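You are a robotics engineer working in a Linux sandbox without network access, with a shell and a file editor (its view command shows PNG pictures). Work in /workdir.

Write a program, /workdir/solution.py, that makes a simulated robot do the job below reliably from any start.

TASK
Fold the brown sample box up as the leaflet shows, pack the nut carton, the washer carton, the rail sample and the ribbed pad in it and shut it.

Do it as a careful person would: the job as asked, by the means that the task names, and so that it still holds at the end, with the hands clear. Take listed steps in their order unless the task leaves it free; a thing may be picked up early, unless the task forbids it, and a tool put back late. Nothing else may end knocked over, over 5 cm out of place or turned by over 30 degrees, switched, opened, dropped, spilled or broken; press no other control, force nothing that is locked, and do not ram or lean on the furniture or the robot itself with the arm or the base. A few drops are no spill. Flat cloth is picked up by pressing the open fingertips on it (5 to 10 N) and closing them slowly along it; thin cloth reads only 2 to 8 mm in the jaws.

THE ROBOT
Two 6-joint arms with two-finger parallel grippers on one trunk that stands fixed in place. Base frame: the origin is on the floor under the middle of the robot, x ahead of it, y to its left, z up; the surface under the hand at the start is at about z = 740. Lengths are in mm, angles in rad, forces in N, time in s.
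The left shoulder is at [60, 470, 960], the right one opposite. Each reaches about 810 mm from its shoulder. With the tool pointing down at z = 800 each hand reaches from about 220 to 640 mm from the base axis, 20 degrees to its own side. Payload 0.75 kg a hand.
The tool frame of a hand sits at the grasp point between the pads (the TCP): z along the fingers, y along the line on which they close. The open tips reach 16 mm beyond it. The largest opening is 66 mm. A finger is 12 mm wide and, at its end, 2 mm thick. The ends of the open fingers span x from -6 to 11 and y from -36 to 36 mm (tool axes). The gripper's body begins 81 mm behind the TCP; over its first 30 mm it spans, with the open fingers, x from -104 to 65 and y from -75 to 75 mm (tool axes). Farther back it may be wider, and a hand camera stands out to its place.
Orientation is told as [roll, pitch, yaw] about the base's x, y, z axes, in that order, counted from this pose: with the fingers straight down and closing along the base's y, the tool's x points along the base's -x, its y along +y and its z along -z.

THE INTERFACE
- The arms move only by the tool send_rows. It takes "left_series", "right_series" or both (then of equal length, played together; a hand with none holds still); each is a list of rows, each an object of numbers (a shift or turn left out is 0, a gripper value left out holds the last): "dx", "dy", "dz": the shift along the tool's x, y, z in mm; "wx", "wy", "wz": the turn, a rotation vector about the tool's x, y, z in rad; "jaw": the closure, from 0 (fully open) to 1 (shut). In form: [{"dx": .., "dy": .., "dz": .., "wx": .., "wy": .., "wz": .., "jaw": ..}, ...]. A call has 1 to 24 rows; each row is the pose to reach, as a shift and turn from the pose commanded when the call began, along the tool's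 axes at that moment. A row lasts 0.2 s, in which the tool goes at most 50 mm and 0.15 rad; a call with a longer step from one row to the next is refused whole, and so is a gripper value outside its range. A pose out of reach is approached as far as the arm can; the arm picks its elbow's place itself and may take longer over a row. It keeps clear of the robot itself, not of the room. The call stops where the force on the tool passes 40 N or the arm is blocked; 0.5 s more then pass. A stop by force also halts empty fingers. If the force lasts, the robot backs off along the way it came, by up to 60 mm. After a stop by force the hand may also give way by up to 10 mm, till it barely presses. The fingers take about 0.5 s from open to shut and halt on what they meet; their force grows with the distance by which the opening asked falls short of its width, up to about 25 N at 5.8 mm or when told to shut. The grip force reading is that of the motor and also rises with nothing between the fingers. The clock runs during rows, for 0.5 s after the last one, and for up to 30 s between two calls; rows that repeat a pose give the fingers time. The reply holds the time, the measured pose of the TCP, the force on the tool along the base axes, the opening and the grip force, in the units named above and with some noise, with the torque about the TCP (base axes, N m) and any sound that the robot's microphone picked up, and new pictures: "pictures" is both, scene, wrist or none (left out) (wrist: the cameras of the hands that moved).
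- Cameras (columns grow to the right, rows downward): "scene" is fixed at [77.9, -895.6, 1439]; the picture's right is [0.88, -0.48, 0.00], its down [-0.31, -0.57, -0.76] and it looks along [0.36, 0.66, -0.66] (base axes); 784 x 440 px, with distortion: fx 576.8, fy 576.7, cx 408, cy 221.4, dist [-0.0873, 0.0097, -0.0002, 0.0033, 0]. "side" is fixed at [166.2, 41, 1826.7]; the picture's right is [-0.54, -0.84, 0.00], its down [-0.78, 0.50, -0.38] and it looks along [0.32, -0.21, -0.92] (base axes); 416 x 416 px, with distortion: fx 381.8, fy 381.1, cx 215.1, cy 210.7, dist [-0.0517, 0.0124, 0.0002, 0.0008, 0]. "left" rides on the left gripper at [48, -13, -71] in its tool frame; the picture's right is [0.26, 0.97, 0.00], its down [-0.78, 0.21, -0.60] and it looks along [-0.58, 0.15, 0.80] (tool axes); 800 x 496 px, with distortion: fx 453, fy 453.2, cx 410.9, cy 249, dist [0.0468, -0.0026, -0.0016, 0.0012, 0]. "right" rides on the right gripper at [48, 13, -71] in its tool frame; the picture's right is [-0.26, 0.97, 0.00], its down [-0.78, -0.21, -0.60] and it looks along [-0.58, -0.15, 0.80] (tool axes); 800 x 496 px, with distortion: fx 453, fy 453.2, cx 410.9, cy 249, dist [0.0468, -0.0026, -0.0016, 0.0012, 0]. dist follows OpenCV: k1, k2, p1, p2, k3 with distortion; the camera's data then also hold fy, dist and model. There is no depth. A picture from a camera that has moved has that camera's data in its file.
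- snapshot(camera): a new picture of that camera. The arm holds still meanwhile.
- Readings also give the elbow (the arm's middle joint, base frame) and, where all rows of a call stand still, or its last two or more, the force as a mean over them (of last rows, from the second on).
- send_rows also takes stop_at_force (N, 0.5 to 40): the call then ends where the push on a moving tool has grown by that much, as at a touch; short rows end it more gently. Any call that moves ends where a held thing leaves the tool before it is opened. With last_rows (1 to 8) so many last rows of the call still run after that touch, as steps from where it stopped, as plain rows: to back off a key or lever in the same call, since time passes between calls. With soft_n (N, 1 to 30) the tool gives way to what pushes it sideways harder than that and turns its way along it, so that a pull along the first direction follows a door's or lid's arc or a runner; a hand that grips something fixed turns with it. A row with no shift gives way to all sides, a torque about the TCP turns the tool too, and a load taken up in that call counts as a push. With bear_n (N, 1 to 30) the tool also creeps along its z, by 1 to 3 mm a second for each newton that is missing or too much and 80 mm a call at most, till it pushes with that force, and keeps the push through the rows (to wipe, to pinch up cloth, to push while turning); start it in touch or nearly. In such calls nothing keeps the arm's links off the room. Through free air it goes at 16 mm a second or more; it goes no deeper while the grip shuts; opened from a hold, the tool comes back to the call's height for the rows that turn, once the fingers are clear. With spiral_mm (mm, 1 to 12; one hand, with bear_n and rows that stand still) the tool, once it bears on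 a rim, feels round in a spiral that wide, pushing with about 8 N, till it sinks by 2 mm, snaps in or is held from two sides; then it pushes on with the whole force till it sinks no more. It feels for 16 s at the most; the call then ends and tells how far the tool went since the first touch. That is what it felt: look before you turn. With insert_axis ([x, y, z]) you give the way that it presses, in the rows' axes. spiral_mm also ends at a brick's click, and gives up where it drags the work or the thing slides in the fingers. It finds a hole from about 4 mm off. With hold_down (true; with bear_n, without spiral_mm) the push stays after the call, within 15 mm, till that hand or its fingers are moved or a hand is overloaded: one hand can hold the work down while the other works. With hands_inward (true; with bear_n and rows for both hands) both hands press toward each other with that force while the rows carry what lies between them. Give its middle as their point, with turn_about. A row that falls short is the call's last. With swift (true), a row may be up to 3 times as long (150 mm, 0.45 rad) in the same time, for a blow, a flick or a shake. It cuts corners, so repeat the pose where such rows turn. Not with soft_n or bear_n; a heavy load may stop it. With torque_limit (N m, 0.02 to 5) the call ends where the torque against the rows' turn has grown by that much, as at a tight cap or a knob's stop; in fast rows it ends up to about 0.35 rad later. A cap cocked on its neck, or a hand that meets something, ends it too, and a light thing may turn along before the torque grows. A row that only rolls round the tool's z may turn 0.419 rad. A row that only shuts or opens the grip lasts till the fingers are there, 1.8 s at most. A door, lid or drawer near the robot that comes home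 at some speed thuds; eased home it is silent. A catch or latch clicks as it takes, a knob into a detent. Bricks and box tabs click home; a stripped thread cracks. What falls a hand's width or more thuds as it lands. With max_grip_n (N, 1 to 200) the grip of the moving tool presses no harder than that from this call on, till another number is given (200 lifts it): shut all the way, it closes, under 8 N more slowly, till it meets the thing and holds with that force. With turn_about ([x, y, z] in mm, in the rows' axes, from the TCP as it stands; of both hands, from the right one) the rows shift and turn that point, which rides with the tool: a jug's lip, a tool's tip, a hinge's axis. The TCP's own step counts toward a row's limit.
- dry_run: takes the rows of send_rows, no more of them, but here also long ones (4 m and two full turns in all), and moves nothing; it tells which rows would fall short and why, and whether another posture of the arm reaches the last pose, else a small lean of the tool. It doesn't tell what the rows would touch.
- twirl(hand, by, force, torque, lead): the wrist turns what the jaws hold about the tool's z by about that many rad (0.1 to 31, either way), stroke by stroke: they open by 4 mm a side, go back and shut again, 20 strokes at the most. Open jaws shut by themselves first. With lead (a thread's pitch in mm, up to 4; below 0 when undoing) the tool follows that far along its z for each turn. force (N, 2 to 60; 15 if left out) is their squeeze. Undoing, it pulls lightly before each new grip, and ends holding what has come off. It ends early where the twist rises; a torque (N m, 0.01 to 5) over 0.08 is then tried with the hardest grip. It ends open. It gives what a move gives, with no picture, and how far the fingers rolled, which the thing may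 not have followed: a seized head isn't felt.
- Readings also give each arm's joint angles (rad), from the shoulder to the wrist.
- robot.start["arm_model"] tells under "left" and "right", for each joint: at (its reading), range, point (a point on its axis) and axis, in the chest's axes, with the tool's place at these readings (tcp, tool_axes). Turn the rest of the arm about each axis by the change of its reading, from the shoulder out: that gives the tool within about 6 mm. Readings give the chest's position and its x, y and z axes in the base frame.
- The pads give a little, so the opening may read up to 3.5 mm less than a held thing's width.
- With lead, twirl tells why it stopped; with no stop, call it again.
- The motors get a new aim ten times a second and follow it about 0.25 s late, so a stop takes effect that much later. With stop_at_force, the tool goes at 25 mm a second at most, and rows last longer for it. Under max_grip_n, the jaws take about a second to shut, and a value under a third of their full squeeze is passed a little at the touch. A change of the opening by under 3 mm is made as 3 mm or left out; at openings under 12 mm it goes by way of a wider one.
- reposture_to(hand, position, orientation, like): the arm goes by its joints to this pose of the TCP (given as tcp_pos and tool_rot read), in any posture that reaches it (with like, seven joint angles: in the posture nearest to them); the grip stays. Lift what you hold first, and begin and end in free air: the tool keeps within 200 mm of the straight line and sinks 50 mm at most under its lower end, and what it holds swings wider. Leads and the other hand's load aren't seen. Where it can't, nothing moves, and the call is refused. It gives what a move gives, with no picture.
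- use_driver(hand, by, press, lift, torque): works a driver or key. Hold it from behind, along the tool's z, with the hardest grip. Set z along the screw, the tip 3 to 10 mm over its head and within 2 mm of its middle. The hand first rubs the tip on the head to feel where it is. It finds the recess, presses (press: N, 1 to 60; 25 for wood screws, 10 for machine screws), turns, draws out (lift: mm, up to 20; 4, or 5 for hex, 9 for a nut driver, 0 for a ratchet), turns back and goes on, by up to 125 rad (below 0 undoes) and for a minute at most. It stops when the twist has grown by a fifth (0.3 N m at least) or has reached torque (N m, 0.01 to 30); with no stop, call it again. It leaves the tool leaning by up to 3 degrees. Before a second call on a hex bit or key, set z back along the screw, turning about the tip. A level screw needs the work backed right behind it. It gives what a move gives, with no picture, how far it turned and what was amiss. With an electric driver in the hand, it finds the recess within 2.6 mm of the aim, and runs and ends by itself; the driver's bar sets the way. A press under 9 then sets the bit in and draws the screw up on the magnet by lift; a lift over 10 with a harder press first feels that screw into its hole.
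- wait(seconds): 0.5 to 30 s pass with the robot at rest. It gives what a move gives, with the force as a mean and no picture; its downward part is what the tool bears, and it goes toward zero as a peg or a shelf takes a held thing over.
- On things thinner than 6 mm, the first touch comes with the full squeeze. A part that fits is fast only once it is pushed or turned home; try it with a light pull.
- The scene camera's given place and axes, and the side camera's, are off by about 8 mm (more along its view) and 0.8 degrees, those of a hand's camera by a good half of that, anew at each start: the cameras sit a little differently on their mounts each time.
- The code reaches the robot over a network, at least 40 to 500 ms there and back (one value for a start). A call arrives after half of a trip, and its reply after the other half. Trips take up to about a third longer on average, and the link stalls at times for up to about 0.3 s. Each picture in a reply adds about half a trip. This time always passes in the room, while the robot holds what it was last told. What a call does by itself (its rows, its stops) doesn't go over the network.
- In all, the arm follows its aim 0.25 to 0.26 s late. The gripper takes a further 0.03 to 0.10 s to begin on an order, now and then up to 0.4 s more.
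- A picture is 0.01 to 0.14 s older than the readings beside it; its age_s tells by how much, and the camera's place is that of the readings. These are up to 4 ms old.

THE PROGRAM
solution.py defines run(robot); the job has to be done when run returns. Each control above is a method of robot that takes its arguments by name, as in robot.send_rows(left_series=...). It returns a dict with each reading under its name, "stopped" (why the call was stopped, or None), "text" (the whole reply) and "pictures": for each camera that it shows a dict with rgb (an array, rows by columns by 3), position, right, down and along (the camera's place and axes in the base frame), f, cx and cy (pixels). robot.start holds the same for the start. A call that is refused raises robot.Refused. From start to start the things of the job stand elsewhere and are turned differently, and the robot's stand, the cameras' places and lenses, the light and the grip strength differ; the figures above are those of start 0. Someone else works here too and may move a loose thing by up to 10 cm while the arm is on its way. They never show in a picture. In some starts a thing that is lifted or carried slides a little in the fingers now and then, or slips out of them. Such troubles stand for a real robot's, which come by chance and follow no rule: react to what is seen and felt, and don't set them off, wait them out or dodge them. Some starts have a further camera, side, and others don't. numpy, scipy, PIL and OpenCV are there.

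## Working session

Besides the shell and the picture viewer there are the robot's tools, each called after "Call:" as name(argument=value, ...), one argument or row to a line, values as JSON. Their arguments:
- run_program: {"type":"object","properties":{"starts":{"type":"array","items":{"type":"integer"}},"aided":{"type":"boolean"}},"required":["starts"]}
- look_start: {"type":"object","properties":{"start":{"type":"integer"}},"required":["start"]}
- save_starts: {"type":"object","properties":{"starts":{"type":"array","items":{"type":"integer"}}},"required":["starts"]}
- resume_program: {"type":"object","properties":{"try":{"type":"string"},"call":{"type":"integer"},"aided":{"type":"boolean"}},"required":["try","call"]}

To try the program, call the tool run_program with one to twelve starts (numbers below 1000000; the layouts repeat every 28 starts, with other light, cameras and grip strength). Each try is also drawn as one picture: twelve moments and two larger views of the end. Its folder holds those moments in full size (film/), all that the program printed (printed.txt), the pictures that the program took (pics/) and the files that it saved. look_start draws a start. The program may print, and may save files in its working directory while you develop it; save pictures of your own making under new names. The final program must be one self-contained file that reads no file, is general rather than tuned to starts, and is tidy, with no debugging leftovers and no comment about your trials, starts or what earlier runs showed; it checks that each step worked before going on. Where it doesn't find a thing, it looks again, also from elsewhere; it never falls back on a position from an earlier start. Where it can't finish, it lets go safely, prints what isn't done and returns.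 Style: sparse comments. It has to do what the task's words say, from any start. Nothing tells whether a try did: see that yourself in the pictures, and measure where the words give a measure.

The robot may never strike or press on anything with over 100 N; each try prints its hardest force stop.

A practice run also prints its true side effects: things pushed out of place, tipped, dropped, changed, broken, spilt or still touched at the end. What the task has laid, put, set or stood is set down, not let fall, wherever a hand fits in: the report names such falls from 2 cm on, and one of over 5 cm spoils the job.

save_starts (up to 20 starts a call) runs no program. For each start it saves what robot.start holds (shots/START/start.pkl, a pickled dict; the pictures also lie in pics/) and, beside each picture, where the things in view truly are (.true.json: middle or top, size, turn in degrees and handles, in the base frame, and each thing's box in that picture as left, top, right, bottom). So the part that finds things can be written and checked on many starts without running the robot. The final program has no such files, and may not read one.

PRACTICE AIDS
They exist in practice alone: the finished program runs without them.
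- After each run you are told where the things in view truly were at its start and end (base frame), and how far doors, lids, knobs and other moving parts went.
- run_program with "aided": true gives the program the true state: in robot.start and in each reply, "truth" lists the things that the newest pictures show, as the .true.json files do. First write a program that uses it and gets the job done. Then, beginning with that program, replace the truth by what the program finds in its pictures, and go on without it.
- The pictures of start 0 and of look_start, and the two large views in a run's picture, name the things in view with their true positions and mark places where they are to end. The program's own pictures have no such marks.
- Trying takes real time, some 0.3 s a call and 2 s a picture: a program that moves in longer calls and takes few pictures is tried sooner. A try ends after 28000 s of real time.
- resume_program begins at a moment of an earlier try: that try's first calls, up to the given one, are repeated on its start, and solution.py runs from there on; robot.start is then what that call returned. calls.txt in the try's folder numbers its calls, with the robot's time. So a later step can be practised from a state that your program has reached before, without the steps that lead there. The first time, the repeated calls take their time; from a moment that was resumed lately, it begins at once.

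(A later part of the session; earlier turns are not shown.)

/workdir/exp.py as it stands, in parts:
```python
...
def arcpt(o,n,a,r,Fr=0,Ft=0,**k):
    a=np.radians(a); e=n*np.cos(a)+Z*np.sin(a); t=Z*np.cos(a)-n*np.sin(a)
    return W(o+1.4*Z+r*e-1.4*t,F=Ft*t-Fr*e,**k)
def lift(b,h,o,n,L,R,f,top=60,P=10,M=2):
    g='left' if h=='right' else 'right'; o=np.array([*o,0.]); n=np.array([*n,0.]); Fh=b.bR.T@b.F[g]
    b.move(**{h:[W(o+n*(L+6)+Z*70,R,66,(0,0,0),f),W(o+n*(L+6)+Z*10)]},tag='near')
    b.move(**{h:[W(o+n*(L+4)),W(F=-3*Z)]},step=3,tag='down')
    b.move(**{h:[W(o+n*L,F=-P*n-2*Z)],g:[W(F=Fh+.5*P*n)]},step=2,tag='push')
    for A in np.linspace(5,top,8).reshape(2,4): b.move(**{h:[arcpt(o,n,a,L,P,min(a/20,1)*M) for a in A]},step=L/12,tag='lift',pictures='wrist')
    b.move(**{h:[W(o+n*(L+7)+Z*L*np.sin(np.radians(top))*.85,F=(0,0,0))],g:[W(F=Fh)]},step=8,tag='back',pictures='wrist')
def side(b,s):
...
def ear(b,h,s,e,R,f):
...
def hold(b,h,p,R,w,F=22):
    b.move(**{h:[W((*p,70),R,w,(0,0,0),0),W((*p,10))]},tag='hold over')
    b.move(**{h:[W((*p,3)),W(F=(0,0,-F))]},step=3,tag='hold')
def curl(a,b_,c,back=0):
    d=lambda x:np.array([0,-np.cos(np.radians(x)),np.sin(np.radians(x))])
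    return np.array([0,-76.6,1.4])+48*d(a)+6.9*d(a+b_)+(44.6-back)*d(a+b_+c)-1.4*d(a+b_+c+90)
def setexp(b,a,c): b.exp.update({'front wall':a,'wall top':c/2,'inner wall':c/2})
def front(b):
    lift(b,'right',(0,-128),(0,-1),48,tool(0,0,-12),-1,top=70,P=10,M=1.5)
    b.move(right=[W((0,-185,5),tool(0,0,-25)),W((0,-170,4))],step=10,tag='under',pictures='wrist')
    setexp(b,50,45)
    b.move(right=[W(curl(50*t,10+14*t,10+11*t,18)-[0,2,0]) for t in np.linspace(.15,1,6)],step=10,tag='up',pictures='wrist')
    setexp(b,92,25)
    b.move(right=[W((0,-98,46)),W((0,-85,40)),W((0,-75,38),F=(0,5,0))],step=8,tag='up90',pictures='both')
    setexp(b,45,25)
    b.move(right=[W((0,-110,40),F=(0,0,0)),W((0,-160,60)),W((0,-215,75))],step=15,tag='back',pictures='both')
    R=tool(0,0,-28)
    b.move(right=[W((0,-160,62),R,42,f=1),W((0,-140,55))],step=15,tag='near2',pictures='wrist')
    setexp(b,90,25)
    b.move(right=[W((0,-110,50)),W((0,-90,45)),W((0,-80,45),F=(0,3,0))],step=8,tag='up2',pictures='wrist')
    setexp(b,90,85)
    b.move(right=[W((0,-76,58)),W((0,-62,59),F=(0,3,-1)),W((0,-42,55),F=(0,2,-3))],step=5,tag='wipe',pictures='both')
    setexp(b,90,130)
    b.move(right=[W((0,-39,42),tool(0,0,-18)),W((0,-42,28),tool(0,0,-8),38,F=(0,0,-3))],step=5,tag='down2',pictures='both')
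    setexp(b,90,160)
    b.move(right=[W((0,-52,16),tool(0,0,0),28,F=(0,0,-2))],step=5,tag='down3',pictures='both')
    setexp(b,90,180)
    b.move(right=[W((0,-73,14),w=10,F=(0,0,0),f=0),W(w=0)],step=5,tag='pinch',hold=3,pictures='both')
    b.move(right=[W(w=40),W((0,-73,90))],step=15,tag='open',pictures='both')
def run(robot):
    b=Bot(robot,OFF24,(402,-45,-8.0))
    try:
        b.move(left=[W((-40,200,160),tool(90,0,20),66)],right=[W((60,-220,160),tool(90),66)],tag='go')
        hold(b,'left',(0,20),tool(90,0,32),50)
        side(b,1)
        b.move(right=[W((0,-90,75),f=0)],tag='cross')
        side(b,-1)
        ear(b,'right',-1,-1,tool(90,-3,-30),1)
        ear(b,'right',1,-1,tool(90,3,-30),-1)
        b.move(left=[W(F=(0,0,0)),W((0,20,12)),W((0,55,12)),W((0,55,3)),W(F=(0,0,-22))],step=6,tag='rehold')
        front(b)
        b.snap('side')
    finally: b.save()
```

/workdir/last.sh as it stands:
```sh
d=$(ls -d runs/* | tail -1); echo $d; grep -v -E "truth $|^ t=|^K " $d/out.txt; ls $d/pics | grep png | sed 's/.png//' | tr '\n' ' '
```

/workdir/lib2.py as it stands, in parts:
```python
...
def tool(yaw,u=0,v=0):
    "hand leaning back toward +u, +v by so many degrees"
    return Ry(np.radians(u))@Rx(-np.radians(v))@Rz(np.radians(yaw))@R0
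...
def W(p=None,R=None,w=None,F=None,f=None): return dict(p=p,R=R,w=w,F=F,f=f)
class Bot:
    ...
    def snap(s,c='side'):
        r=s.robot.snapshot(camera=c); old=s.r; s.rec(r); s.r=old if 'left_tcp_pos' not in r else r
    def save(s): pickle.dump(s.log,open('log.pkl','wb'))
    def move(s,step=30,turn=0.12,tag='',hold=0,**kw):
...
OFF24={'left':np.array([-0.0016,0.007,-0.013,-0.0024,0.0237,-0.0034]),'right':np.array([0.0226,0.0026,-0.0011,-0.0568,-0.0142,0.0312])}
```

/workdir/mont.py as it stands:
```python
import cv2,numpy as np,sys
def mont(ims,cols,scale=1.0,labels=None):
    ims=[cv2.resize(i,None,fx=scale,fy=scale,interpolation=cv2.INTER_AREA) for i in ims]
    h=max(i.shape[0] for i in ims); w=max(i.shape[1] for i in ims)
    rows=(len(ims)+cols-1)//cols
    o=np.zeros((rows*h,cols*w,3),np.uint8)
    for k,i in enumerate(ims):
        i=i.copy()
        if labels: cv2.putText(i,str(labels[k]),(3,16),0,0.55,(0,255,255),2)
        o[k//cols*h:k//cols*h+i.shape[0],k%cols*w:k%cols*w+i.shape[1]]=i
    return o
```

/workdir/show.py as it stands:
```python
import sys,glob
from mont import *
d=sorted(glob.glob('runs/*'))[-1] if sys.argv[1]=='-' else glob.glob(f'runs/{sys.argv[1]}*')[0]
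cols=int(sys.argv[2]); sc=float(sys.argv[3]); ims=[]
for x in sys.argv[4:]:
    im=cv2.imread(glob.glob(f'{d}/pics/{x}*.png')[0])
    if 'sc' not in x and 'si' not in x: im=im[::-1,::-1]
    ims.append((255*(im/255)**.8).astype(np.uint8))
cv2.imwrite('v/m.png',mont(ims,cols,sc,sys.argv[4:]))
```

Call:
run_program(
  starts=[24],
  aided=true,
)

```text
start 24: the program ran to its end; ended at 136 s after 52 calls; force stops 0; side effects: sb box is still touched; picture: runs/022_start24/film.png
truly, at the start (base frame, mm): brown sample box middle [402.0, -45.0, 741.0], turned -8.0 degrees; nut carton middle [432.0, 356.0, 749.0], turned 172.0 degrees; brown sample box inside top [402.0, -43.0, 743.0], turned -8.0 degrees; washer carton middle [293.0, 285.0, 749.0], turned -59.0 degrees; rail sample middle [441.0, -330.0, 750.0], turned -111.0 degrees; ribbed pad middle [659.0, -319.0, 749.0], turned 154.0 degrees; brown sample box left front ear middle [268.0, -130.0, 741.0], turned to -0.0 degrees (shut 90.0, open 0.0); brown sample box front wall middle [388.0, -145.0, 741.0], turned to -0.0 degrees (shut 90.0, open 0.0); brown sample box wall top middle [384.0, -172.0, 741.0], turned to -0.0 degrees (shut 90.0, open 0.0); brown sample box inner wall middle [381.0, -198.0, 741.0], turned to 0.0 degrees (shut 90.0, open 0.0); brown sample box left side middle [282.0, -28.0, 741.0], turned to 0.0 degrees (shut 90.0, open 0.0); brown sample box left back ear middle [296.0, 71.0, 741.0], turned to 0.0 degrees (shut 90.0, open 0.0); brown sample box right front ear middle [507.0, -162.0, 741.0], turned to -0.0 degrees (shut 90.0, open 0.0); brown sample box left lid wing middle [319.0, 168.0, 741.0], turned to 0.0 degrees (shut 90.0, open 0.0); brown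 sample box right side middle [521.0, -61.0, 741.0], turned to 0.0 degrees (shut 90.0, open 0.0); brown sample box back wall middle [415.0, 55.0, 741.0], turned to -0.0 degrees (shut 90.0, open 0.0)
truly, at the end (base frame, mm): brown sample box middle [404.0, -43.0, 741.0], turned -8.0 degrees; nut carton middle [432.0, 356.0, 749.0], turned 172.0 degrees; brown sample box inside top [404.0, -41.0, 743.0], turned -8.0 degrees; washer carton middle [293.0, 285.0, 749.0], turned -59.0 degrees; rail sample middle [441.0, -330.0, 750.0], turned -111.0 degrees; ribbed pad middle [659.0, -319.0, 749.0], turned 154.0 degrees; brown sample box back wall middle [417.0, 57.0, 742.0], turned to 0.3 degrees (shut 90.0, open 0.0); brown sample box inner wall middle [394.0, -114.0, 805.0], turned to 13.3 degrees (shut 90.0, open 0.0); brown sample box wall top middle [391.0, -135.0, 789.0], turned to 63.3 degrees (shut 90.0, open 0.0); brown sample box front wall middle [392.0, -128.0, 764.0], turned to 67.6 degrees (shut 90.0, open 0.0); brown sample box right front ear middle [480.0, -123.0, 778.0], turned to 97.9 degrees (shut 90.0, open 0.0); brown sample box left front ear middle [310.0, -100.0, 777.0], turned to 98.6 degrees (shut 90.0, open 0.0); brown sample box left back ear middle [307.0, 71.0, 761.0], turned to -3.4 degrees (shut 90.0, open 0.0); brown sample box right back ear middle [527.0, 42.0, 761.0], turned to -1.0 degrees (shut 90.0, open 0.0); brown sample box left side middle [295.0, -28.0, 762.0], turned to 56.7 degrees (shut 90.0, open 0.0); brown sample box right side middle [513.0, -58.0, 761.0], turned to 55.5 degrees (shut 90.0, open 0.0)
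truly, parts that move: brown sample box left front ear turns from 90 (shut) to 0 (open) degrees: -0 at the start, -10.8 to 170.5 on the way, 98.6 at the end; brown sample box front wall turns from 90 (shut) to 0 (open) degrees: -0 at the start, -0.2 to 121.9 on the way, 67.6 at the end; brown sample box wall top turns from 90 (shut) to 0 (open) degrees: -0 at the start, -0 to 120 on the way, 63.3 at the end; brown sample box inner wall turns from 90 (shut) to 0 (open) degrees: 0 at the start, 0 to 31.5 on the way, 13.3 at the end; brown sample box left side turns from 90 (shut) to 0 (open) degrees: 0 at the start, 0 to 140.9 on the way, 56.7 at the end; brown sample box left back ear turns from 90 (shut) to 0 (open) degrees: 0 at the start, -10.8 to 0.1 on the way, -3.4 at the end; brown sample box right front ear turns from 90 (shut) to 0 (open) degrees: -0 at the start, -2.5 to 170.5 on the way, 97.9 at the end; brown sample box left lid wing turns from 90 (shut) to 0 (open) degrees: 0 at the start, 0 to 0 on the way, 0 at the end
```

```bash
cd /workdir; sh last.sh | grep -A1 -E "^lift"| head -12;  sh last.sh | sed -n '/rehold/,$p'
```

```text
lift t=18.3 r at [138.9  -5.7  21.9] lag [-0.7 -0.6 -0.6] 1.6deg F [23. 10. -4.] w 66.0
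      truth box [401.0, -45.0, 741.0] -8.0 tilt 0, right side=26
lift t=20.8 r at [120.1  -5.4  43. ] lag [-1.6 -0.3  0.7] 0.9deg F [18.  8.  2.] w 66.0
      truth right side=60
--
lift t=44.2 r at [-141.2   -5.7   21.2] lag [-1.7 -0.  -1.6] 1.6deg F [-12.   4.  -8.] w 66.0
      truth box [401.0, -44.0, 741.0] -8.0 tilt 0, left side=24
lift t=46.7 r at [-121.4   -6.    43.4] lag [ 0.3 -0.2  1.2] 1.7deg F [-9. -1. -2.] w 66.0
      truth left side=60
--
lift t=103.0 r at [   0.  -172.3   23.5] lag [ 1.  -3.3 -2.4] 1.9deg F [ -0. -14.  -4.] w 66.0
      truth inner wall=10, wall top=10, front wall=4
rehold t=92.6 l at [-1.1 54.4  1.6] lag [-1.1 -0.6 -1.5] 1.4deg F [-5.  0. 23.] w 51.0
near t=97.3 r at [  -1.6 -180.6    9. ] lag [-1.7  1.4 -0.9] 0.3deg F [2. 2. 4.] w 66.0
down t=99.1 r at [   0.2 -178.     0.3] lag [0.2 1.9 0.5] 0.4deg F [-6. -6.  9.] w 66.0
push t=100.6 l at [-1.1 54.3  1.5] lag [-1.1 -0.7 -1.6] 1.6deg F [-1.  8. 24.] w 51.0
push t=100.6 r at [   0.2 -176.2    0.4] lag [ 0.8 -0.3  0.7] 1.1deg F [ -5. -21.  10.] w 66.0
lift t=103.0 r at [   0.  -172.3   23.5] lag [ 1.  -3.3 -2.4] 1.9deg F [ -0. -14.  -4.] w 66.0
      truth inner wall=10, wall top=10, front wall=4
lift t=105.5 r at [   0.2 -152.2   44. ] lag [ 1.1 -6.4 -2.2] 1.8deg F [ -8. -18.  13.] w 66.0
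      truth box [402.0, -44.0, 741.0] -8.0 tilt 0, inner wall=32, wall top=30, front wall=-0
back t=107.3 l at [-1.1 54.6  1.7] lag [-1.1 -0.4 -1.4] 1.7deg F [-6.  2. 22.] w 51.2
back t=107.3 r at [ 1.000e-01 -1.806e+02  4.050e+01] lag [-0.   2.4  2.4] 0.5deg F [ 7.  8. -5.] w 66.0
      truth inner wall=11, wall top=10, front wall=1
under t=109.3 r at [  -2.4 -168.6    4.3] lag [-2.3  1.3  0.4] 0.2deg F [-5. -4.  3.] w 66.0
up t=112.8 r at [   1.2 -115.2   69.5] lag [ 1.6 -4.7 -2. ] 0.7deg F [ -8. -10.   2.] w 66.0
      truth inner wall=26, wall top=27, front wall=40
up90 t=115.3 r at [  4.6 -76.4  38.8] lag [ 5.  -1.5  1.1] 0.9deg F [ -3. -12.   4.] w 66.0
      truth inner wall=13, wall top=12, front wall=90, right front ear=95, left front ear=93
back t=118.5 r at [  -0.4 -212.3   78.8] lag [-0.4  2.6  4.1] 0.6deg F [ 7.  5. -4.] w 66.0
      truth front wall=43, left front ear=78
near2 t=120.5 r at [  -1.1 -138.8   54.9] lag [-1.2  1.2 -0.2] 0.5deg F [-4. -3.  4.] w 42.0
      truth right front ear=70
up2 t=123.2 r at [  0.3 -72.1  54.7] lag [0.2 8.  9.3] 1.4deg F [-5. -6. 12.] w 42.4
      truth box [403.0, -44.0, 741.0] -8.0 tilt 0, wall top=14, front wall=95, left front ear=102, right front ear=103, right side=60
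wipe t=126.3 r at [  0.4 -49.1  52.7] lag [ 0.4 -6.9 -2. ] 0.6deg F [-11. -18.  10.] w 41.2
      truth box [403.0, -43.0, 741.0] -8.0 tilt 0, wall top=30, front wall=111, inner wall=17, right front ear=150, left front ear=156, left side=62
down2 t=128.3 r at [  2.4 -33.9  37.2] lag [2.3 7.7 8.8] 1.6deg F [-4. -5. 12.] w 38.8
      truth box [404.0, -43.0, 741.0] -8.0 tilt 0, wall top=69, front wall=121, inner wall=21, right front ear=165, left front ear=165, left side=49, right side=49
down3 t=129.9 r at [  2.1 -35.4  32.6] lag [ 2.1 16.3 15.9] 3.1deg F [-3.  0. 15.] w 28.8
      truth wall top=84, front wall=122, inner wall=20, right front ear=170, left front ear=170, right side=46, left side=46
pinch t=132.1 r at [  2.3 -57.1  37.2] lag [ 2.3 15.9 23.4] 3.2deg F [ 1.  4. 14.] w 13.0
      truth wall top=120, front wall=107, inner wall=5, right front ear=168, left front ear=169, left side=50, right side=50
open t=135.1 r at [  0.9 -73.2  90.7] lag [ 0.9 -0.2  0.7] 0.2deg F [ 2.  2. -6.] w 40.2
      truth inner wall=13, wall top=63, front wall=68, right front ear=98, left front ear=99, left side=57, right side=56
000_left 000_right 000_scene 000_side 009_right 011_right 012_left 012_right 015_right 015_scene 016_right 016_scene 022_right 023_right 025_left 025_right 028_right 028_scene 029_right 029_scene 031_right 032_right 034_right 034_scene 035_right 035_scene 037_right 039_right 040_right 040_scene 041_right 041_scene 049_right 051_right 052_left 052_right 053_right 055_right 056_right 056_scene 057_right 057_scene 058_right 059_right 060_right 060_scene 061_right 061_scene 062_right 062_scene 063_right 063_scene 064_right 064_scene 065_side 
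```

```bash
cd /workdir; python3 - <<'E'
s=open('exp.py').read()
i=s.index("    R=tool(0,0,-28)"); j=s.index("    setexp(b,90,180)")
s=s[:i]+'''    R=tool(0,0,-28)
    b.move(right=[W((0,-160,72),R,42,f=1),W((0,-138,66))],step=15,tag='near2',pictures='wrist')
    def rp(a,c,lean,w,f):
        t=np.radians(a+c); return W(curl(a,c/2,c/2,14),tool(0,0,-lean),w,f*np.array([0,np.sin(t),np.cos(t)]))
    for a,c,lean,w,f in ((55,35,28,42,1),(70,50,28,42,2),(80,72,28,42,2.5),(82,98,25,40,3),(84,125,15,34,3.5),(87,150,5,25,4),(89,168,0,16,4)):
        setexp(b,a,c); b.move(right=[rp(a,c,lean,w,f)],step=5,tag=f'roll{c}',pictures='wrist')
'''+s[j:]
s=s.replace("W((0,-73,14),w=10,F=(0,0,0),f=0)","W((0,-73,17),w=10,F=(0,0,0),f=0)")
open('exp.py','w').write(s)
E
cat lib2.py exp.py > solution.py; python3 fake.py 24 | grep roll
```

```text
roll35 r:finger+/inner wall=-1
roll50 r:finger+/inner wall=-0
roll72 r:finger+/inner wall=-0
roll98 r:finger+/inner wall=-0 r:finger-/front wall=1
roll125 r:finger+/inner wall=-0 r:finger-/front wall=0
roll150 r:finger+/inner wall=-0 r:finger-/front wall=0 r:finger-/wall top=4
roll168 r:finger+/inner wall=-0 r:finger-/front wall=0 r:finger-/wall top=3
```

Call:
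run_program(
  starts=[24],
  aided=true,
)

```text
start 24: the program ran to its end; ended at 139 s after 55 calls; force stops 0; side effects: sb box is still touched; picture: runs/023_start24/film.png
truly, at the start (base frame, mm): brown sample box middle [402.0, -45.0, 741.0], turned -8.0 degrees; nut carton middle [432.0, 356.0, 749.0], turned 172.0 degrees; brown sample box inside top [402.0, -43.0, 743.0], turned -8.0 degrees; washer carton middle [293.0, 285.0, 749.0], turned -59.0 degrees; rail sample middle [441.0, -330.0, 750.0], turned -111.0 degrees; ribbed pad middle [659.0, -319.0, 749.0], turned 154.0 degrees; brown sample box left front ear middle [268.0, -130.0, 741.0], turned to -0.0 degrees (shut 90.0, open 0.0); brown sample box front wall middle [388.0, -145.0, 741.0], turned to -0.0 degrees (shut 90.0, open 0.0); brown sample box wall top middle [384.0, -172.0, 741.0], turned to -0.0 degrees (shut 90.0, open 0.0); brown sample box inner wall middle [381.0, -198.0, 741.0], turned to 0.0 degrees (shut 90.0, open 0.0); brown sample box left side middle [282.0, -28.0, 741.0], turned to 0.0 degrees (shut 90.0, open 0.0); brown sample box left back ear middle [296.0, 71.0, 741.0], turned to 0.0 degrees (shut 90.0, open 0.0); brown sample box right front ear middle [507.0, -162.0, 741.0], turned to -0.0 degrees (shut 90.0, open 0.0); brown sample box left lid wing middle [319.0, 168.0, 741.0], turned to 0.0 degrees (shut 90.0, open 0.0); brown sample box right side middle [521.0, -61.0, 741.0], turned to 0.0 degrees (shut 90.0, open 0.0); brown sample box back wall middle [415.0, 55.0, 741.0], turned to -0.0 degrees (shut 90.0, open 0.0)
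truly, at the end (base frame, mm): brown sample box middle [403.0, -45.0, 741.0], turned -8.0 degrees; nut carton middle [432.0, 356.0, 749.0], turned 172.0 degrees; brown sample box inside top [403.0, -43.0, 743.0], turned -8.0 degrees; washer carton middle [293.0, 285.0, 749.0], turned -59.0 degrees; rail sample middle [441.0, -330.0, 750.0], turned -111.0 degrees; ribbed pad middle [659.0, -319.0, 749.0], turned 154.0 degrees; brown sample box back wall middle [417.0, 55.0, 741.0], turned to 0.1 degrees (shut 90.0, open 0.0); brown sample box inner wall middle [384.0, -179.0, 776.0], turned to 59.0 degrees (shut 90.0, open 0.0); brown sample box front wall middle [389.0, -144.0, 746.0], turned to 10.6 degrees (shut 90.0, open 0.0); brown sample box left front ear middle [314.0, -112.0, 774.0], turned to 78.8 degrees (shut 90.0, open 0.0); brown sample box right front ear middle [475.0, -139.0, 776.0], turned to 70.2 degrees (shut 90.0, open 0.0); brown sample box wall top middle [385.0, -171.0, 751.0], turned to 7.9 degrees (shut 90.0, open 0.0); brown sample box left back ear middle [311.0, 69.0, 763.0], turned to -3.0 degrees (shut 90.0, open 0.0); brown sample box right back ear middle [524.0, 39.0, 762.0], turned to -1.1 degrees (shut 90.0, open 0.0); brown sample box left side middle [299.0, -30.0, 764.0], turned to 68.8 degrees (shut 90.0, open 0.0); brown sample box right side middle [510.0, -60.0, 762.0], turned to 60.5 degrees (shut 90.0, open 0.0)
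truly, parts that move: brown sample box left front ear turns from 90 (shut) to 0 (open) degrees: -0 at the start, -9.8 to 152.6 on the way, 78.8 at the end; brown sample box front wall turns from 90 (shut) to 0 (open) degrees: -0 at the start, -0.2 to 36.6 on the way, 10.6 at the end; brown sample box wall top turns from 90 (shut) to 0 (open) degrees: -0 at the start, -0 to 17.1 on the way, 7.9 at the end; brown sample box inner wall turns from 90 (shut) to 0 (open) degrees: 0 at the start, 0 to 60.2 on the way, 59 at the end; brown sample box left side turns from 90 (shut) to 0 (open) degrees: 0 at the start, 0 to 140.5 on the way, 68.8 at the end; brown sample box left back ear turns from 90 (shut) to 0 (open) degrees: 0 at the start, -9.7 to 0.1 on the way, -3 at the end; brown sample box right front ear turns from 90 (shut) to 0 (open) degrees: -0 at the start, -1.2 to 136.4 on the way, 70.2 at the end; brown sample box left lid wing turns from 90 (shut) to 0 (open) degrees: 0 at the start, 0 to 0 on the way, 0 at the end
```

```bash
cd /workdir; sh last.sh | sed -n '/up90/,$p'
```

```text
up90 t=115.3 r at [-11.7 -63.8  40. ] lag [-11.7  11.    2.4] 1.0deg F [-6. -7.  3.] w 66.0
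      truth front wall=14, inner wall=60, wall top=6, right side=60
back t=118.7 r at [  -2.3 -213.1   78. ] lag [-2.5  1.8  3.3] 0.5deg F [ 7.  6. -4.] w 66.0
      truth inner wall=50, wall top=5, front wall=12
near2 t=120.5 r at [  -2.1 -137.2   65.9] lag [-2.2  1.  -0. ] 0.6deg F [-5. -4.  3.] w 41.6
roll35 t=122.8 r at [  -1.7 -105.2   78.2] lag [-1.8  2.6  0.4] 0.6deg F [-7. -5.  2.] w 41.6
      truth inner wall=54, wall top=6
roll50 t=124.9 r at [ -5.  -75.5  79.4] lag [-5.1  3.  -1.2] 0.5deg F [-5. -6.  2.] w 41.6
      truth inner wall=59, wall top=8, front wall=11
roll72 t=126.8 r at [ -3.3 -54.9  67.6] lag [-3.4  0.8 -2.7] 0.4deg F [-6. -6.  2.] w 41.6
roll98 t=128.4 r at [ -1.8 -49.3  51.4] lag [-1.7 -2.  -4.3] 0.5deg F [-6. -7.  2.] w 41.6
roll125 t=130.1 r at [  1.8 -54.7  33.9] lag [ 1.7 -6.2 -5.1] 0.8deg F [-6. -7.  1.] w 33.6
roll150 t=131.4 r at [  4.9 -63.2  22.3] lag [ 4.9 -8.3 -4. ] 1.3deg F [-6. -8.  2.] w 24.6
roll168 t=132.7 r at [  7.6 -72.2  17.1] lag [ 7.6 -9.6 -3.5] 1.4deg F [-6. -9.  3.] w 15.6
pinch t=135.4 r at [  0.5 -74.   14.1] lag [ 0.5 -1.  -2.8] 0.4deg F [0. 0. 2.] w 0.0
open t=138.0 r at [  1.7 -72.9  89.8] lag [ 1.7  0.1 -0.2] 0.1deg F [ 1.  1. -6.] w 40.0
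000_left 000_right 000_scene 000_side 009_right 011_right 012_left 012_right 015_right 015_scene 016_right 016_scene 022_right 023_right 025_left 025_right 028_right 028_scene 029_right 029_scene 031_right 032_right 034_right 034_scene 035_right 035_scene 037_right 039_right 040_right 040_scene 041_right 041_scene 049_right 051_right 052_left 052_right 053_right 055_right 056_right 056_scene 057_right 057_scene 058_right 059_right 060_right 061_right 063_right 064_right 065_right 066_right 067_right 067_scene 068_right 068_scene 069_side 
```

```bash
cd /workdir; sh last.sh | sed -n '/rehold/,/up90/p'; python3 show.py - 3 0.55 051_right 052_right 053_right 055_right 056_right 056_scene
```

```text
rehold t=92.4 l at [-0.3 54.   1.6] lag [-0.3 -1.  -1.4] 1.2deg F [-2. -1. 22.] w 48.8
near t=97.1 r at [  -1.8 -180.1    9.3] lag [-1.9  1.9 -0.6] 0.4deg F [1. 1. 3.] w 66.0
down t=98.9 r at [  -1.  -179.3    0.3] lag [-0.8  0.7  0.3] 0.4deg F [-4. -5. 10.] w 66.0
push t=100.6 l at [-0.3 54.   1.5] lag [-0.3 -1.  -1.6] 1.6deg F [ 2.  5. 22.] w 48.8
push t=100.6 r at [  -1.2 -177.1    0.5] lag [-0.4 -1.1  0.7] 1.6deg F [ -7. -21.  12.] w 66.0
lift t=102.9 r at [  -0.9 -173.1   22.9] lag [ 0.2 -4.2 -2.9] 2.1deg F [ -1. -15.  -5.] w 66.0
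      truth box [403.0, -45.0, 741.0] -8.0 tilt 0, inner wall=10, wall top=11, front wall=3
lift t=105.4 r at [  -0.8 -147.6   45.7] lag [ 0.3 -1.9 -0.1] 2.0deg F [ -6. -15.  13.] w 66.0
      truth inner wall=53, wall top=17, front wall=-0
back t=107.3 l at [-0.3 54.5  1.7] lag [-0.3 -0.5 -1.4] 1.6deg F [-2. -1. 23.] w 48.8
back t=107.3 r at [   0.5 -180.5   40.6] lag [0.5 2.4 2.7] 0.6deg F [ 8.  7. -5.] w 66.0
      truth inner wall=24, wall top=6
under t=109.3 r at [  -1.5 -168.3    3.7] lag [-1.5  1.6 -0.2] 0.3deg F [-4. -5.  3.] w 66.0
up t=112.8 r at [   0.2 -114.5   69.3] lag [ 0.7 -4.  -2.3] 1.0deg F [ -8. -10.   2.] w 66.0
      truth inner wall=46, wall top=17, front wall=37
up90 t=115.3 r at [-11.7 -63.8  40. ] lag [-11.7  11.    2.4] 1.0deg F [-6. -7.  3.] w 66.0
```

View /workdir/v/m.png

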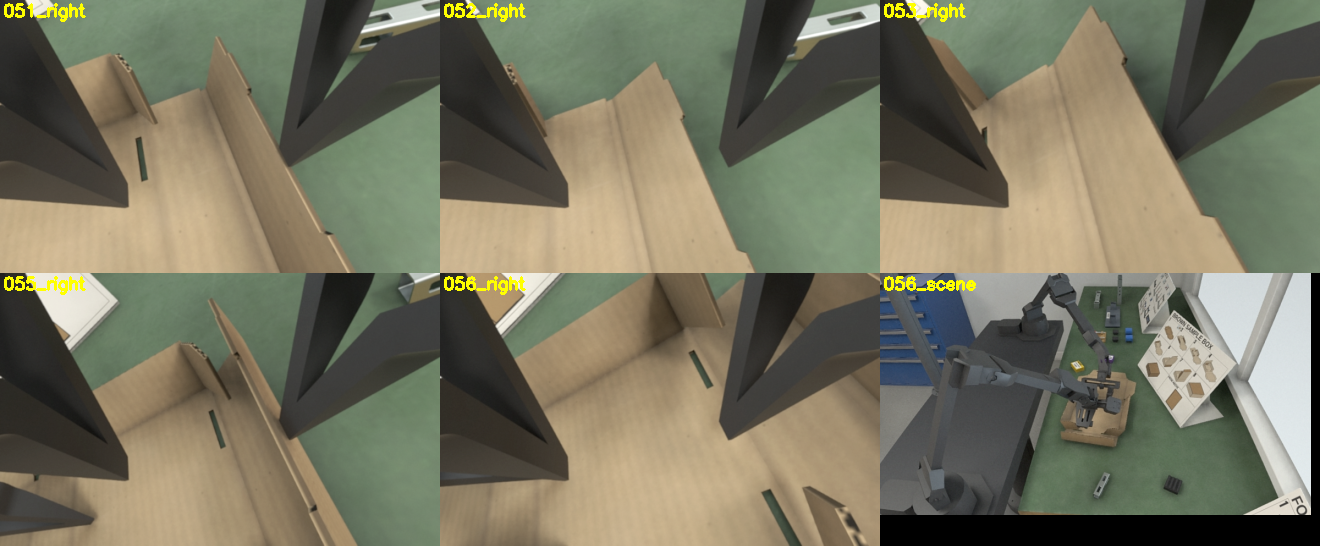

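```bash
cd /workdir; python3 - <<'E'
s=open('exp.py').read()
i=s.index("    b.move(right=[W((0,-185,5)"); j=s.index("    setexp(b,45,25)")
s=s[:i]+'''    b.move(right=[W((0,-188,4),tool(0,0,-40)),W((0,-160,2)),W((0,-141,2))],step=8,tag='under',pictures='wrist')
    o=np.array([0,-76.6,0]); n=np.array([0,-1.,0])
    setexp(b,45,30)
    b.move(right=[arcpt(o,n,a,r,0,2) for a,r in ((12,63),(25,61),(38,59),(50,57))],step=6,tag='up',pictures='wrist')
    setexp(b,92,25)
    b.move(right=[arcpt(o,n,a,r,0,3,R=tool(0,0,-30)) for a,r in ((62,55),(74,52),(86,49),(95,47))],step=6,tag='up90',pictures='both')
'''+s[j:]
s=s.replace("top=70,P=10,M=1.5","top=62,P=10,M=1.5")
open('exp.py','w').write(s)
E
cat lib2.py exp.py > solution.py; python3 fake.py 24 | grep -E "^(under|up)"
```

```text
under r:rail/platform=7
under r:finger-/inner wall=-1
up r:finger-/inner wall=-1 r:finger-/wall top=3
up90 r:finger-/wall top=-1 r:finger-/front wall=-1 r:finger-/inner wall=3
```

Call:
run_program(
  starts=[24],
  aided=true,
)

```text
start 24: the program ran to its end; ended at 141 s after 55 calls; force stops 0; side effects: sb box is still touched; picture: runs/024_start24/film.png
truly, at the start (base frame, mm): brown sample box middle [402.0, -45.0, 741.0], turned -8.0 degrees; nut carton middle [432.0, 356.0, 749.0], turned 172.0 degrees; brown sample box inside top [402.0, -43.0, 743.0], turned -8.0 degrees; washer carton middle [293.0, 285.0, 749.0], turned -59.0 degrees; rail sample middle [441.0, -330.0, 750.0], turned -111.0 degrees; ribbed pad middle [659.0, -319.0, 749.0], turned 154.0 degrees; brown sample box left front ear middle [268.0, -130.0, 741.0], turned to -0.0 degrees (shut 90.0, open 0.0); brown sample box front wall middle [388.0, -145.0, 741.0], turned to -0.0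 degrees (shut 90.0, open 0.0); brown sample box wall top middle [384.0, -172.0, 741.0], turned to -0.0 degrees (shut 90.0, open 0.0); brown sample box inner wall middle [381.0, -198.0, 741.0], turned to 0.0 degrees (shut 90.0, open 0.0); brown sample box left side middle [282.0, -28.0, 741.0], turned to 0.0 degrees (shut 90.0, open 0.0); brown sample box left back ear middle [296.0, 71.0, 741.0], turned to 0.0 degrees (shut 90.0, open 0.0); brown sample box right front ear middle [507.0, -162.0, 741.0], turned to -0.0 degrees (shut 90.0, open 0.0); brown sample box left lid wing middle [319.0, 168.0, 741.0], turned to 0.0 degrees (shut 90.0, open 0.0); brown sample box right side middle [521.0, -61.0, 741.0], turned to 0.0 degrees (shut 90.0, open 0.0); brown sample box back wall middle [415.0, 55.0, 741.0], turned to -0.0 degrees (shut 90.0, open 0.0)
truly, at the end (base frame, mm): brown sample box middle [402.0, -45.0, 741.0], turned -8.0 degrees; nut carton middle [432.0, 356.0, 749.0], turned 172.0 degrees; brown sample box inside top [402.0, -43.0, 743.0], turned -8.0 degrees; washer carton middle [293.0, 285.0, 749.0], turned -59.0 degrees; rail sample middle [441.0, -330.0, 750.0], turned -111.0 degrees; ribbed pad middle [659.0, -319.0, 749.0], turned 154.0 degrees; brown sample box back wall middle [416.0, 55.0, 742.0], turned to 0.4 degrees (shut 90.0, open 0.0); brown sample box inner wall middle [392.0, -120.0, 800.0], turned to 15.7 degrees (shut 90.0, open 0.0); brown sample box wall top middle [388.0, -142.0, 785.0], turned to 72.7 degrees (shut 90.0, open 0.0); brown sample box front wall middle [390.0, -133.0, 762.0], turned to 59.3 degrees (shut 90.0, open 0.0); brown sample box right front ear middle [473.0, -126.0, 776.0], turned to 93.8 degrees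 (shut 90.0, open 0.0); brown sample box left front ear middle [312.0, -104.0, 776.0], turned to 94.2 degrees (shut 90.0, open 0.0); brown sample box left back ear middle [309.0, 70.0, 762.0], turned to -3.0 degrees (shut 90.0, open 0.0); brown sample box right back ear middle [523.0, 40.0, 762.0], turned to -1.0 degrees (shut 90.0, open 0.0); brown sample box left side middle [296.0, -30.0, 763.0], turned to 63.6 degrees (shut 90.0, open 0.0); brown sample box right side middle [509.0, -60.0, 763.0], turned to 62.5 degrees (shut 90.0, open 0.0)
truly, parts that move: brown sample box left front ear turns from 90 (shut) to 0 (open) degrees: -0 at the start, -10 to 169.9 on the way, 94.2 at the end; brown sample box front wall turns from 90 (shut) to 0 (open) degrees: -0 at the start, -0.1 to 106.3 on the way, 59.3 at the end; brown sample box wall top turns from 90 (shut) to 0 (open) degrees: -0 at the start, -0 to 129.3 on the way, 72.7 at the end; brown sample box inner wall turns from 90 (shut) to 0 (open) degrees: 0 at the start, 0 to 34.4 on the way, 15.7 at the end; brown sample box left side turns from 90 (shut) to 0 (open) degrees: 0 at the start, 0 to 140.6 on the way, 63.6 at the end; brown sample box left back ear turns from 90 (shut) to 0 (open) degrees: 0 at the start, -10 to 0.1 on the way, -3 at the end; brown sample box right front ear turns from 90 (shut) to 0 (open) degrees: -0 at the start, -2.1 to 169.8 on the way, 93.8 at the end; brown sample box left lid wing turns from 90 (shut) to 0 (open) degrees: 0 at the start, 0 to 0 on the way, 0 at the end
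```

```bash
cd /workdir; sh last.sh | sed -n '/rehold/,$p' | tail -n +6
```

```text
lift t=103.3 r at [  -0.9 -173.8   20.2] lag [ 0.  -3.4 -3.4] 1.8deg F [ -1. -15.  -6.] w 66.0
      truth inner wall=9, wall top=9, front wall=3
lift t=105.8 r at [  -0.8 -155.9   41.9] lag [ 0.3 -4.2 -1.1] 2.0deg F [ -3. -15.   7.] w 66.0
      truth inner wall=34, wall top=23, front wall=-0
back t=107.7 l at [-0.9 54.9  1.4] lag [-0.9 -0.1 -1.7] 1.6deg F [-4.  1. 24.] w 51.0
back t=107.7 r at [ 1.000e-01 -1.808e+02  3.760e+01] lag [0.  2.1 1.9] 0.7deg F [ 7.  8. -5.] w 66.0
      truth inner wall=12, wall top=6
under t=111.1 r at [   0.3 -142.5    0.8] lag [ 0.7 -1.5 -1.2] 0.8deg F [-7. -8.  6.] w 66.0
      truth inner wall=17, wall top=11, front wall=4
up t=114.2 r at [   1.5 -115.8   46. ] lag [ 2.  -1.5  1.9] 1.1deg F [-1. -5. -6.] w 66.0
      truth wall top=13, front wall=46
up90 t=116.9 r at [  1.6 -67.9  55.7] lag [2.  5.5 8. ] 1.6deg F [ -5. -10.  10.] w 65.6
      truth inner wall=14, wall top=10, front wall=98, right front ear=108, left front ear=115, right side=60
back t=120.1 r at [  -0.4 -212.6   78.5] lag [-0.4  2.2  3.7] 0.5deg F [ 8.  5. -5.] w 66.0
      truth left side=66, front wall=48, right front ear=70
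near2 t=122.1 r at [  -2.3 -136.4   65.5] lag [-2.4  1.6 -0.6] 0.4deg F [-5. -5.  3.] w 42.0
      truth left front ear=78
roll35 t=124.4 r at [  -0.9 -106.8   77.1] lag [-1.   0.9 -0.8] 0.5deg F [-6. -6.  0.] w 41.8
      truth front wall=62, right front ear=73
roll50 t=126.5 r at [ -1.1 -78.   79.6] lag [-1.3  0.5 -0.9] 0.7deg F [-6. -7.  2.] w 41.8
      truth inner wall=15, front wall=82, left front ear=86, right front ear=86
roll72 t=128.3 r at [ -0.7 -54.9  70.7] lag [-0.8  0.6  0.2] 0.2deg F [-4. -6.  7.] w 42.0
      truth wall top=15, inner wall=22, front wall=98, left front ear=109, right front ear=110, right side=62
roll98 t=130.5 r at [ -0.7 -43.4  61.1] lag [-0.6  4.8  5.3] 0.8deg F [-5. -5. 10.] w 40.0
      truth wall top=27, inner wall=32, front wall=103, right front ear=130, left front ear=130, left side=65, right side=65
roll125 t=132.5 r at [ -0.2 -38.4  55.9] lag [-0.  10.3 16.2] 1.9deg F [-9. -7. 20.] w 33.8
      truth wall top=33, front wall=106, right front ear=146, left front ear=146, right side=68
roll150 t=133.8 r at [  0.1 -50.5  30.5] lag [0.2 4.1 3.8] 0.8deg F [-6. -3.  7.] w 25.2
      truth wall top=109, front wall=100, inner wall=28, right front ear=170, left front ear=170, right side=65
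roll168 t=135.1 r at [  2.  -60.   26.1] lag [2.  1.  5.4] 0.5deg F [-9. -7. 11.] w 18.6
      truth wall top=129, front wall=87, inner wall=22, right front ear=165, left front ear=165
pinch t=137.2 r at [  2.1 -69.4  26.1] lag [2.1 3.6 9.2] 0.6deg F [-0. -1. 20.] w 18.2
open t=139.8 r at [  0.1 -73.   89.6] lag [ 0.1 -0.  -0.4] 0.2deg F [ 1.  1. -6.] w 40.4
      truth inner wall=16, wall top=73, front wall=59, right front ear=94, left front ear=95, left side=64, right side=62
000_left 000_right 000_scene 000_side 009_right 011_right 012_left 012_right 015_right 015_scene 016_right 016_scene 022_right 023_right 025_left 025_right 028_right 028_scene 029_right 029_scene 031_right 032_right 034_right 034_scene 035_right 035_scene 037_right 039_right 040_right 040_scene 041_right 041_scene 049_right 051_right 052_left 052_right 053_right 055_right 056_right 056_scene 057_right 057_scene 058_right 059_right 060_right 062_right 063_right 064_right 065_right 067_right 068_right 068_scene 069_right 069_scene 070_side 
```

```bash
cd /workdir; python3 - <<'E'
s=open('exp.py').read()
i=s.index("def front(")
s=s[:i]+'''def front(b):
    lift(b,'right',(0,-128),(0,-1),48,tool(0,0,-12),-1,top=55,P=10,M=1.5)
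    U=24; n=np.array([0,-1.,0]); setexp(b,0,16)
    b.move(right=[W((U,-190,10),tool(0,8,-40),44)],left=[W(F=(0,0,0)),W((0,20,15)),W((-18,-60,15),tool(90,-15,30),0),W((-20,-84,12))],tag='rehold2')
    b.move(left=[W((-20,-84,3)),W(F=(0,0,-18))],step=4,tag='hold')
    setexp(b,0,45)
    b.move(right=[W((U,-182,2),tool(0,0,-40)),W((U,-156,3))],step=6,tag='under',pictures='wrist')
    o=np.array([U,-125.5,0]); setexp(b,0,90)
    b.move(right=[arcpt(o,n,a,r,0,a/20) for a,r in ((20,30),(40,28),(60,27),(80,27))],step=5,tag='crease',pictures='wrist')
    setexp(b,0,140)
    b.move(right=[arcpt(o,n,a,r,0,4) for a,r in ((100,27),(120,27),(140,27))],step=5,tag='crease2',pictures='both')
    setexp(b,0,75)
    b.move(right=[arcpt(o,n,a,30) for a in (110,80,50)]+[W((U,-165,15))],step=10,tag='off',pictures='both')
    b.move(right=[W((0,-150,8),w=66)],left=[W(F=(0,0,0)),W((-18,-75,15)),W((0,0,15),tool(90,0,32),50),W((0,55,12))],tag='rehold3')
    b.move(left=[W((0,55,3)),W(F=(0,0,-22))],right=[W((0,-134,0)),W(F=(0,0,-2))],step=4,tag='hold')
    o=np.array([0,-76.6,0])
    b.move(right=[W((0,-125,0),F=(0,9,-1))],left=[W(F=(0,-4,-22))],step=3,tag='push',pictures='wrist')
    setexp(b,45,75)
    b.move(right=[arcpt(o,n,a,48,9,min(a/8,3)) for a in (5,15,25,35,45)],step=4,tag='up',pictures='wrist')
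    setexp(b,87,75)
    b.move(right=[arcpt(o,n,a,r,fr,3) for a,r,fr in ((55,46,6),(65,44,3),(76,42,0),(86,42,0))],left=[W(F=(0,0,-22))],step=5,tag='up90',pictures='both')
    for c,z,lean,w,fz in ((80,42,40,44,0),(100,38,22,42,3),(125,28,12,36,4),(150,18,4,26,4),(170,16,0,16,3)):
        setexp(b,88,c); b.move(right=[W((0,-79.5,z),tool(0,0,-lean),w,(0,1,-fz))],step=4,turn=.07,tag=f'roll{c}',pictures='wrist')
    setexp(b,90,180)
    b.move(right=[W((0,-73,16),w=10,F=(0,0,-2),f=0),W(w=0)],step=5,tag='pinch',hold=3,pictures='both')
    b.move(right=[W(w=40,F=(0,0,0)),W((0,-73,90))],step=15,tag='open',pictures='both')
def run(robot):
    b=Bot(robot,OFF24,(402,-45,-8.0))
    try:
        b.move(left=[W((-40,200,160),tool(90,0,20),66)],right=[W((60,-220,160),tool(90),66)],tag='go')
        hold(b,'left',(0,20),tool(90,0,32),50)
        side(b,1)
        b.move(right=[W((0,-90,75),f=0)],tag='cross')
        side(b,-1)
        ear(b,'right',-1,-1,tool(90,-3,-30),1)
        ear(b,'right',1,-1,tool(90,3,-30),-1)
        front(b)
        b.snap('side')
    finally: b.save()
'''
open('exp.py','w').write(s)
E
cat lib2.py exp.py > solution.py; python3 fake.py 24 under crease2 up roll80 | sed -n '/ear r:finger-/,$p'
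```

```text
ear r:finger-/right front ear=-5
down r:finger-/inner wall=4
push r:finger-/inner wall=-0
rehold2 l:rail/left side=-0
hold l:rail/left side=-3 l:finger+/front wall=0 l:finger-/front wall=1
under l:rail/left side=-3
crease l:rail/left side=-3 r:finger-/inner wall=1
crease2 l:rail/left side=-3 r:finger-/inner wall=-1 LR:rail/finger+=18 LR:stalk/stalk=21
off l:rail/left side=-3 r:finger+/inner wall=3 LR:rail/finger+=19
rehold3 l:rail/left side=-3 LR:stalk/finger+=15 LR:finger-/finger+=22
push r:finger-/wall top=-1 r:finger-/inner wall=-1 r:finger-/front wall=0
up r:finger-/wall top=-0 r:finger-/front wall=0 r:finger-/inner wall=4
up90 r:finger-/front wall=1
roll80 r:finger-/front wall=0
roll100 r:finger-/front wall=0 r:finger+/inner wall=3
roll125 r:finger+/inner wall=-1 r:finger-/front wall=1
roll150 r:finger+/inner wall=-1 r:finger-/front wall=1
roll170 r:finger+/inner wall=-1 r:finger-/front wall=1 r:finger-/wall top=3
pinch r:finger-/front wall=-3 r:finger+/inner wall=-2 r:finger-/wall top=-1 r:finger+/wall top=-1 r:finger-/inner wall=2 r:finger+/front wall=2
```

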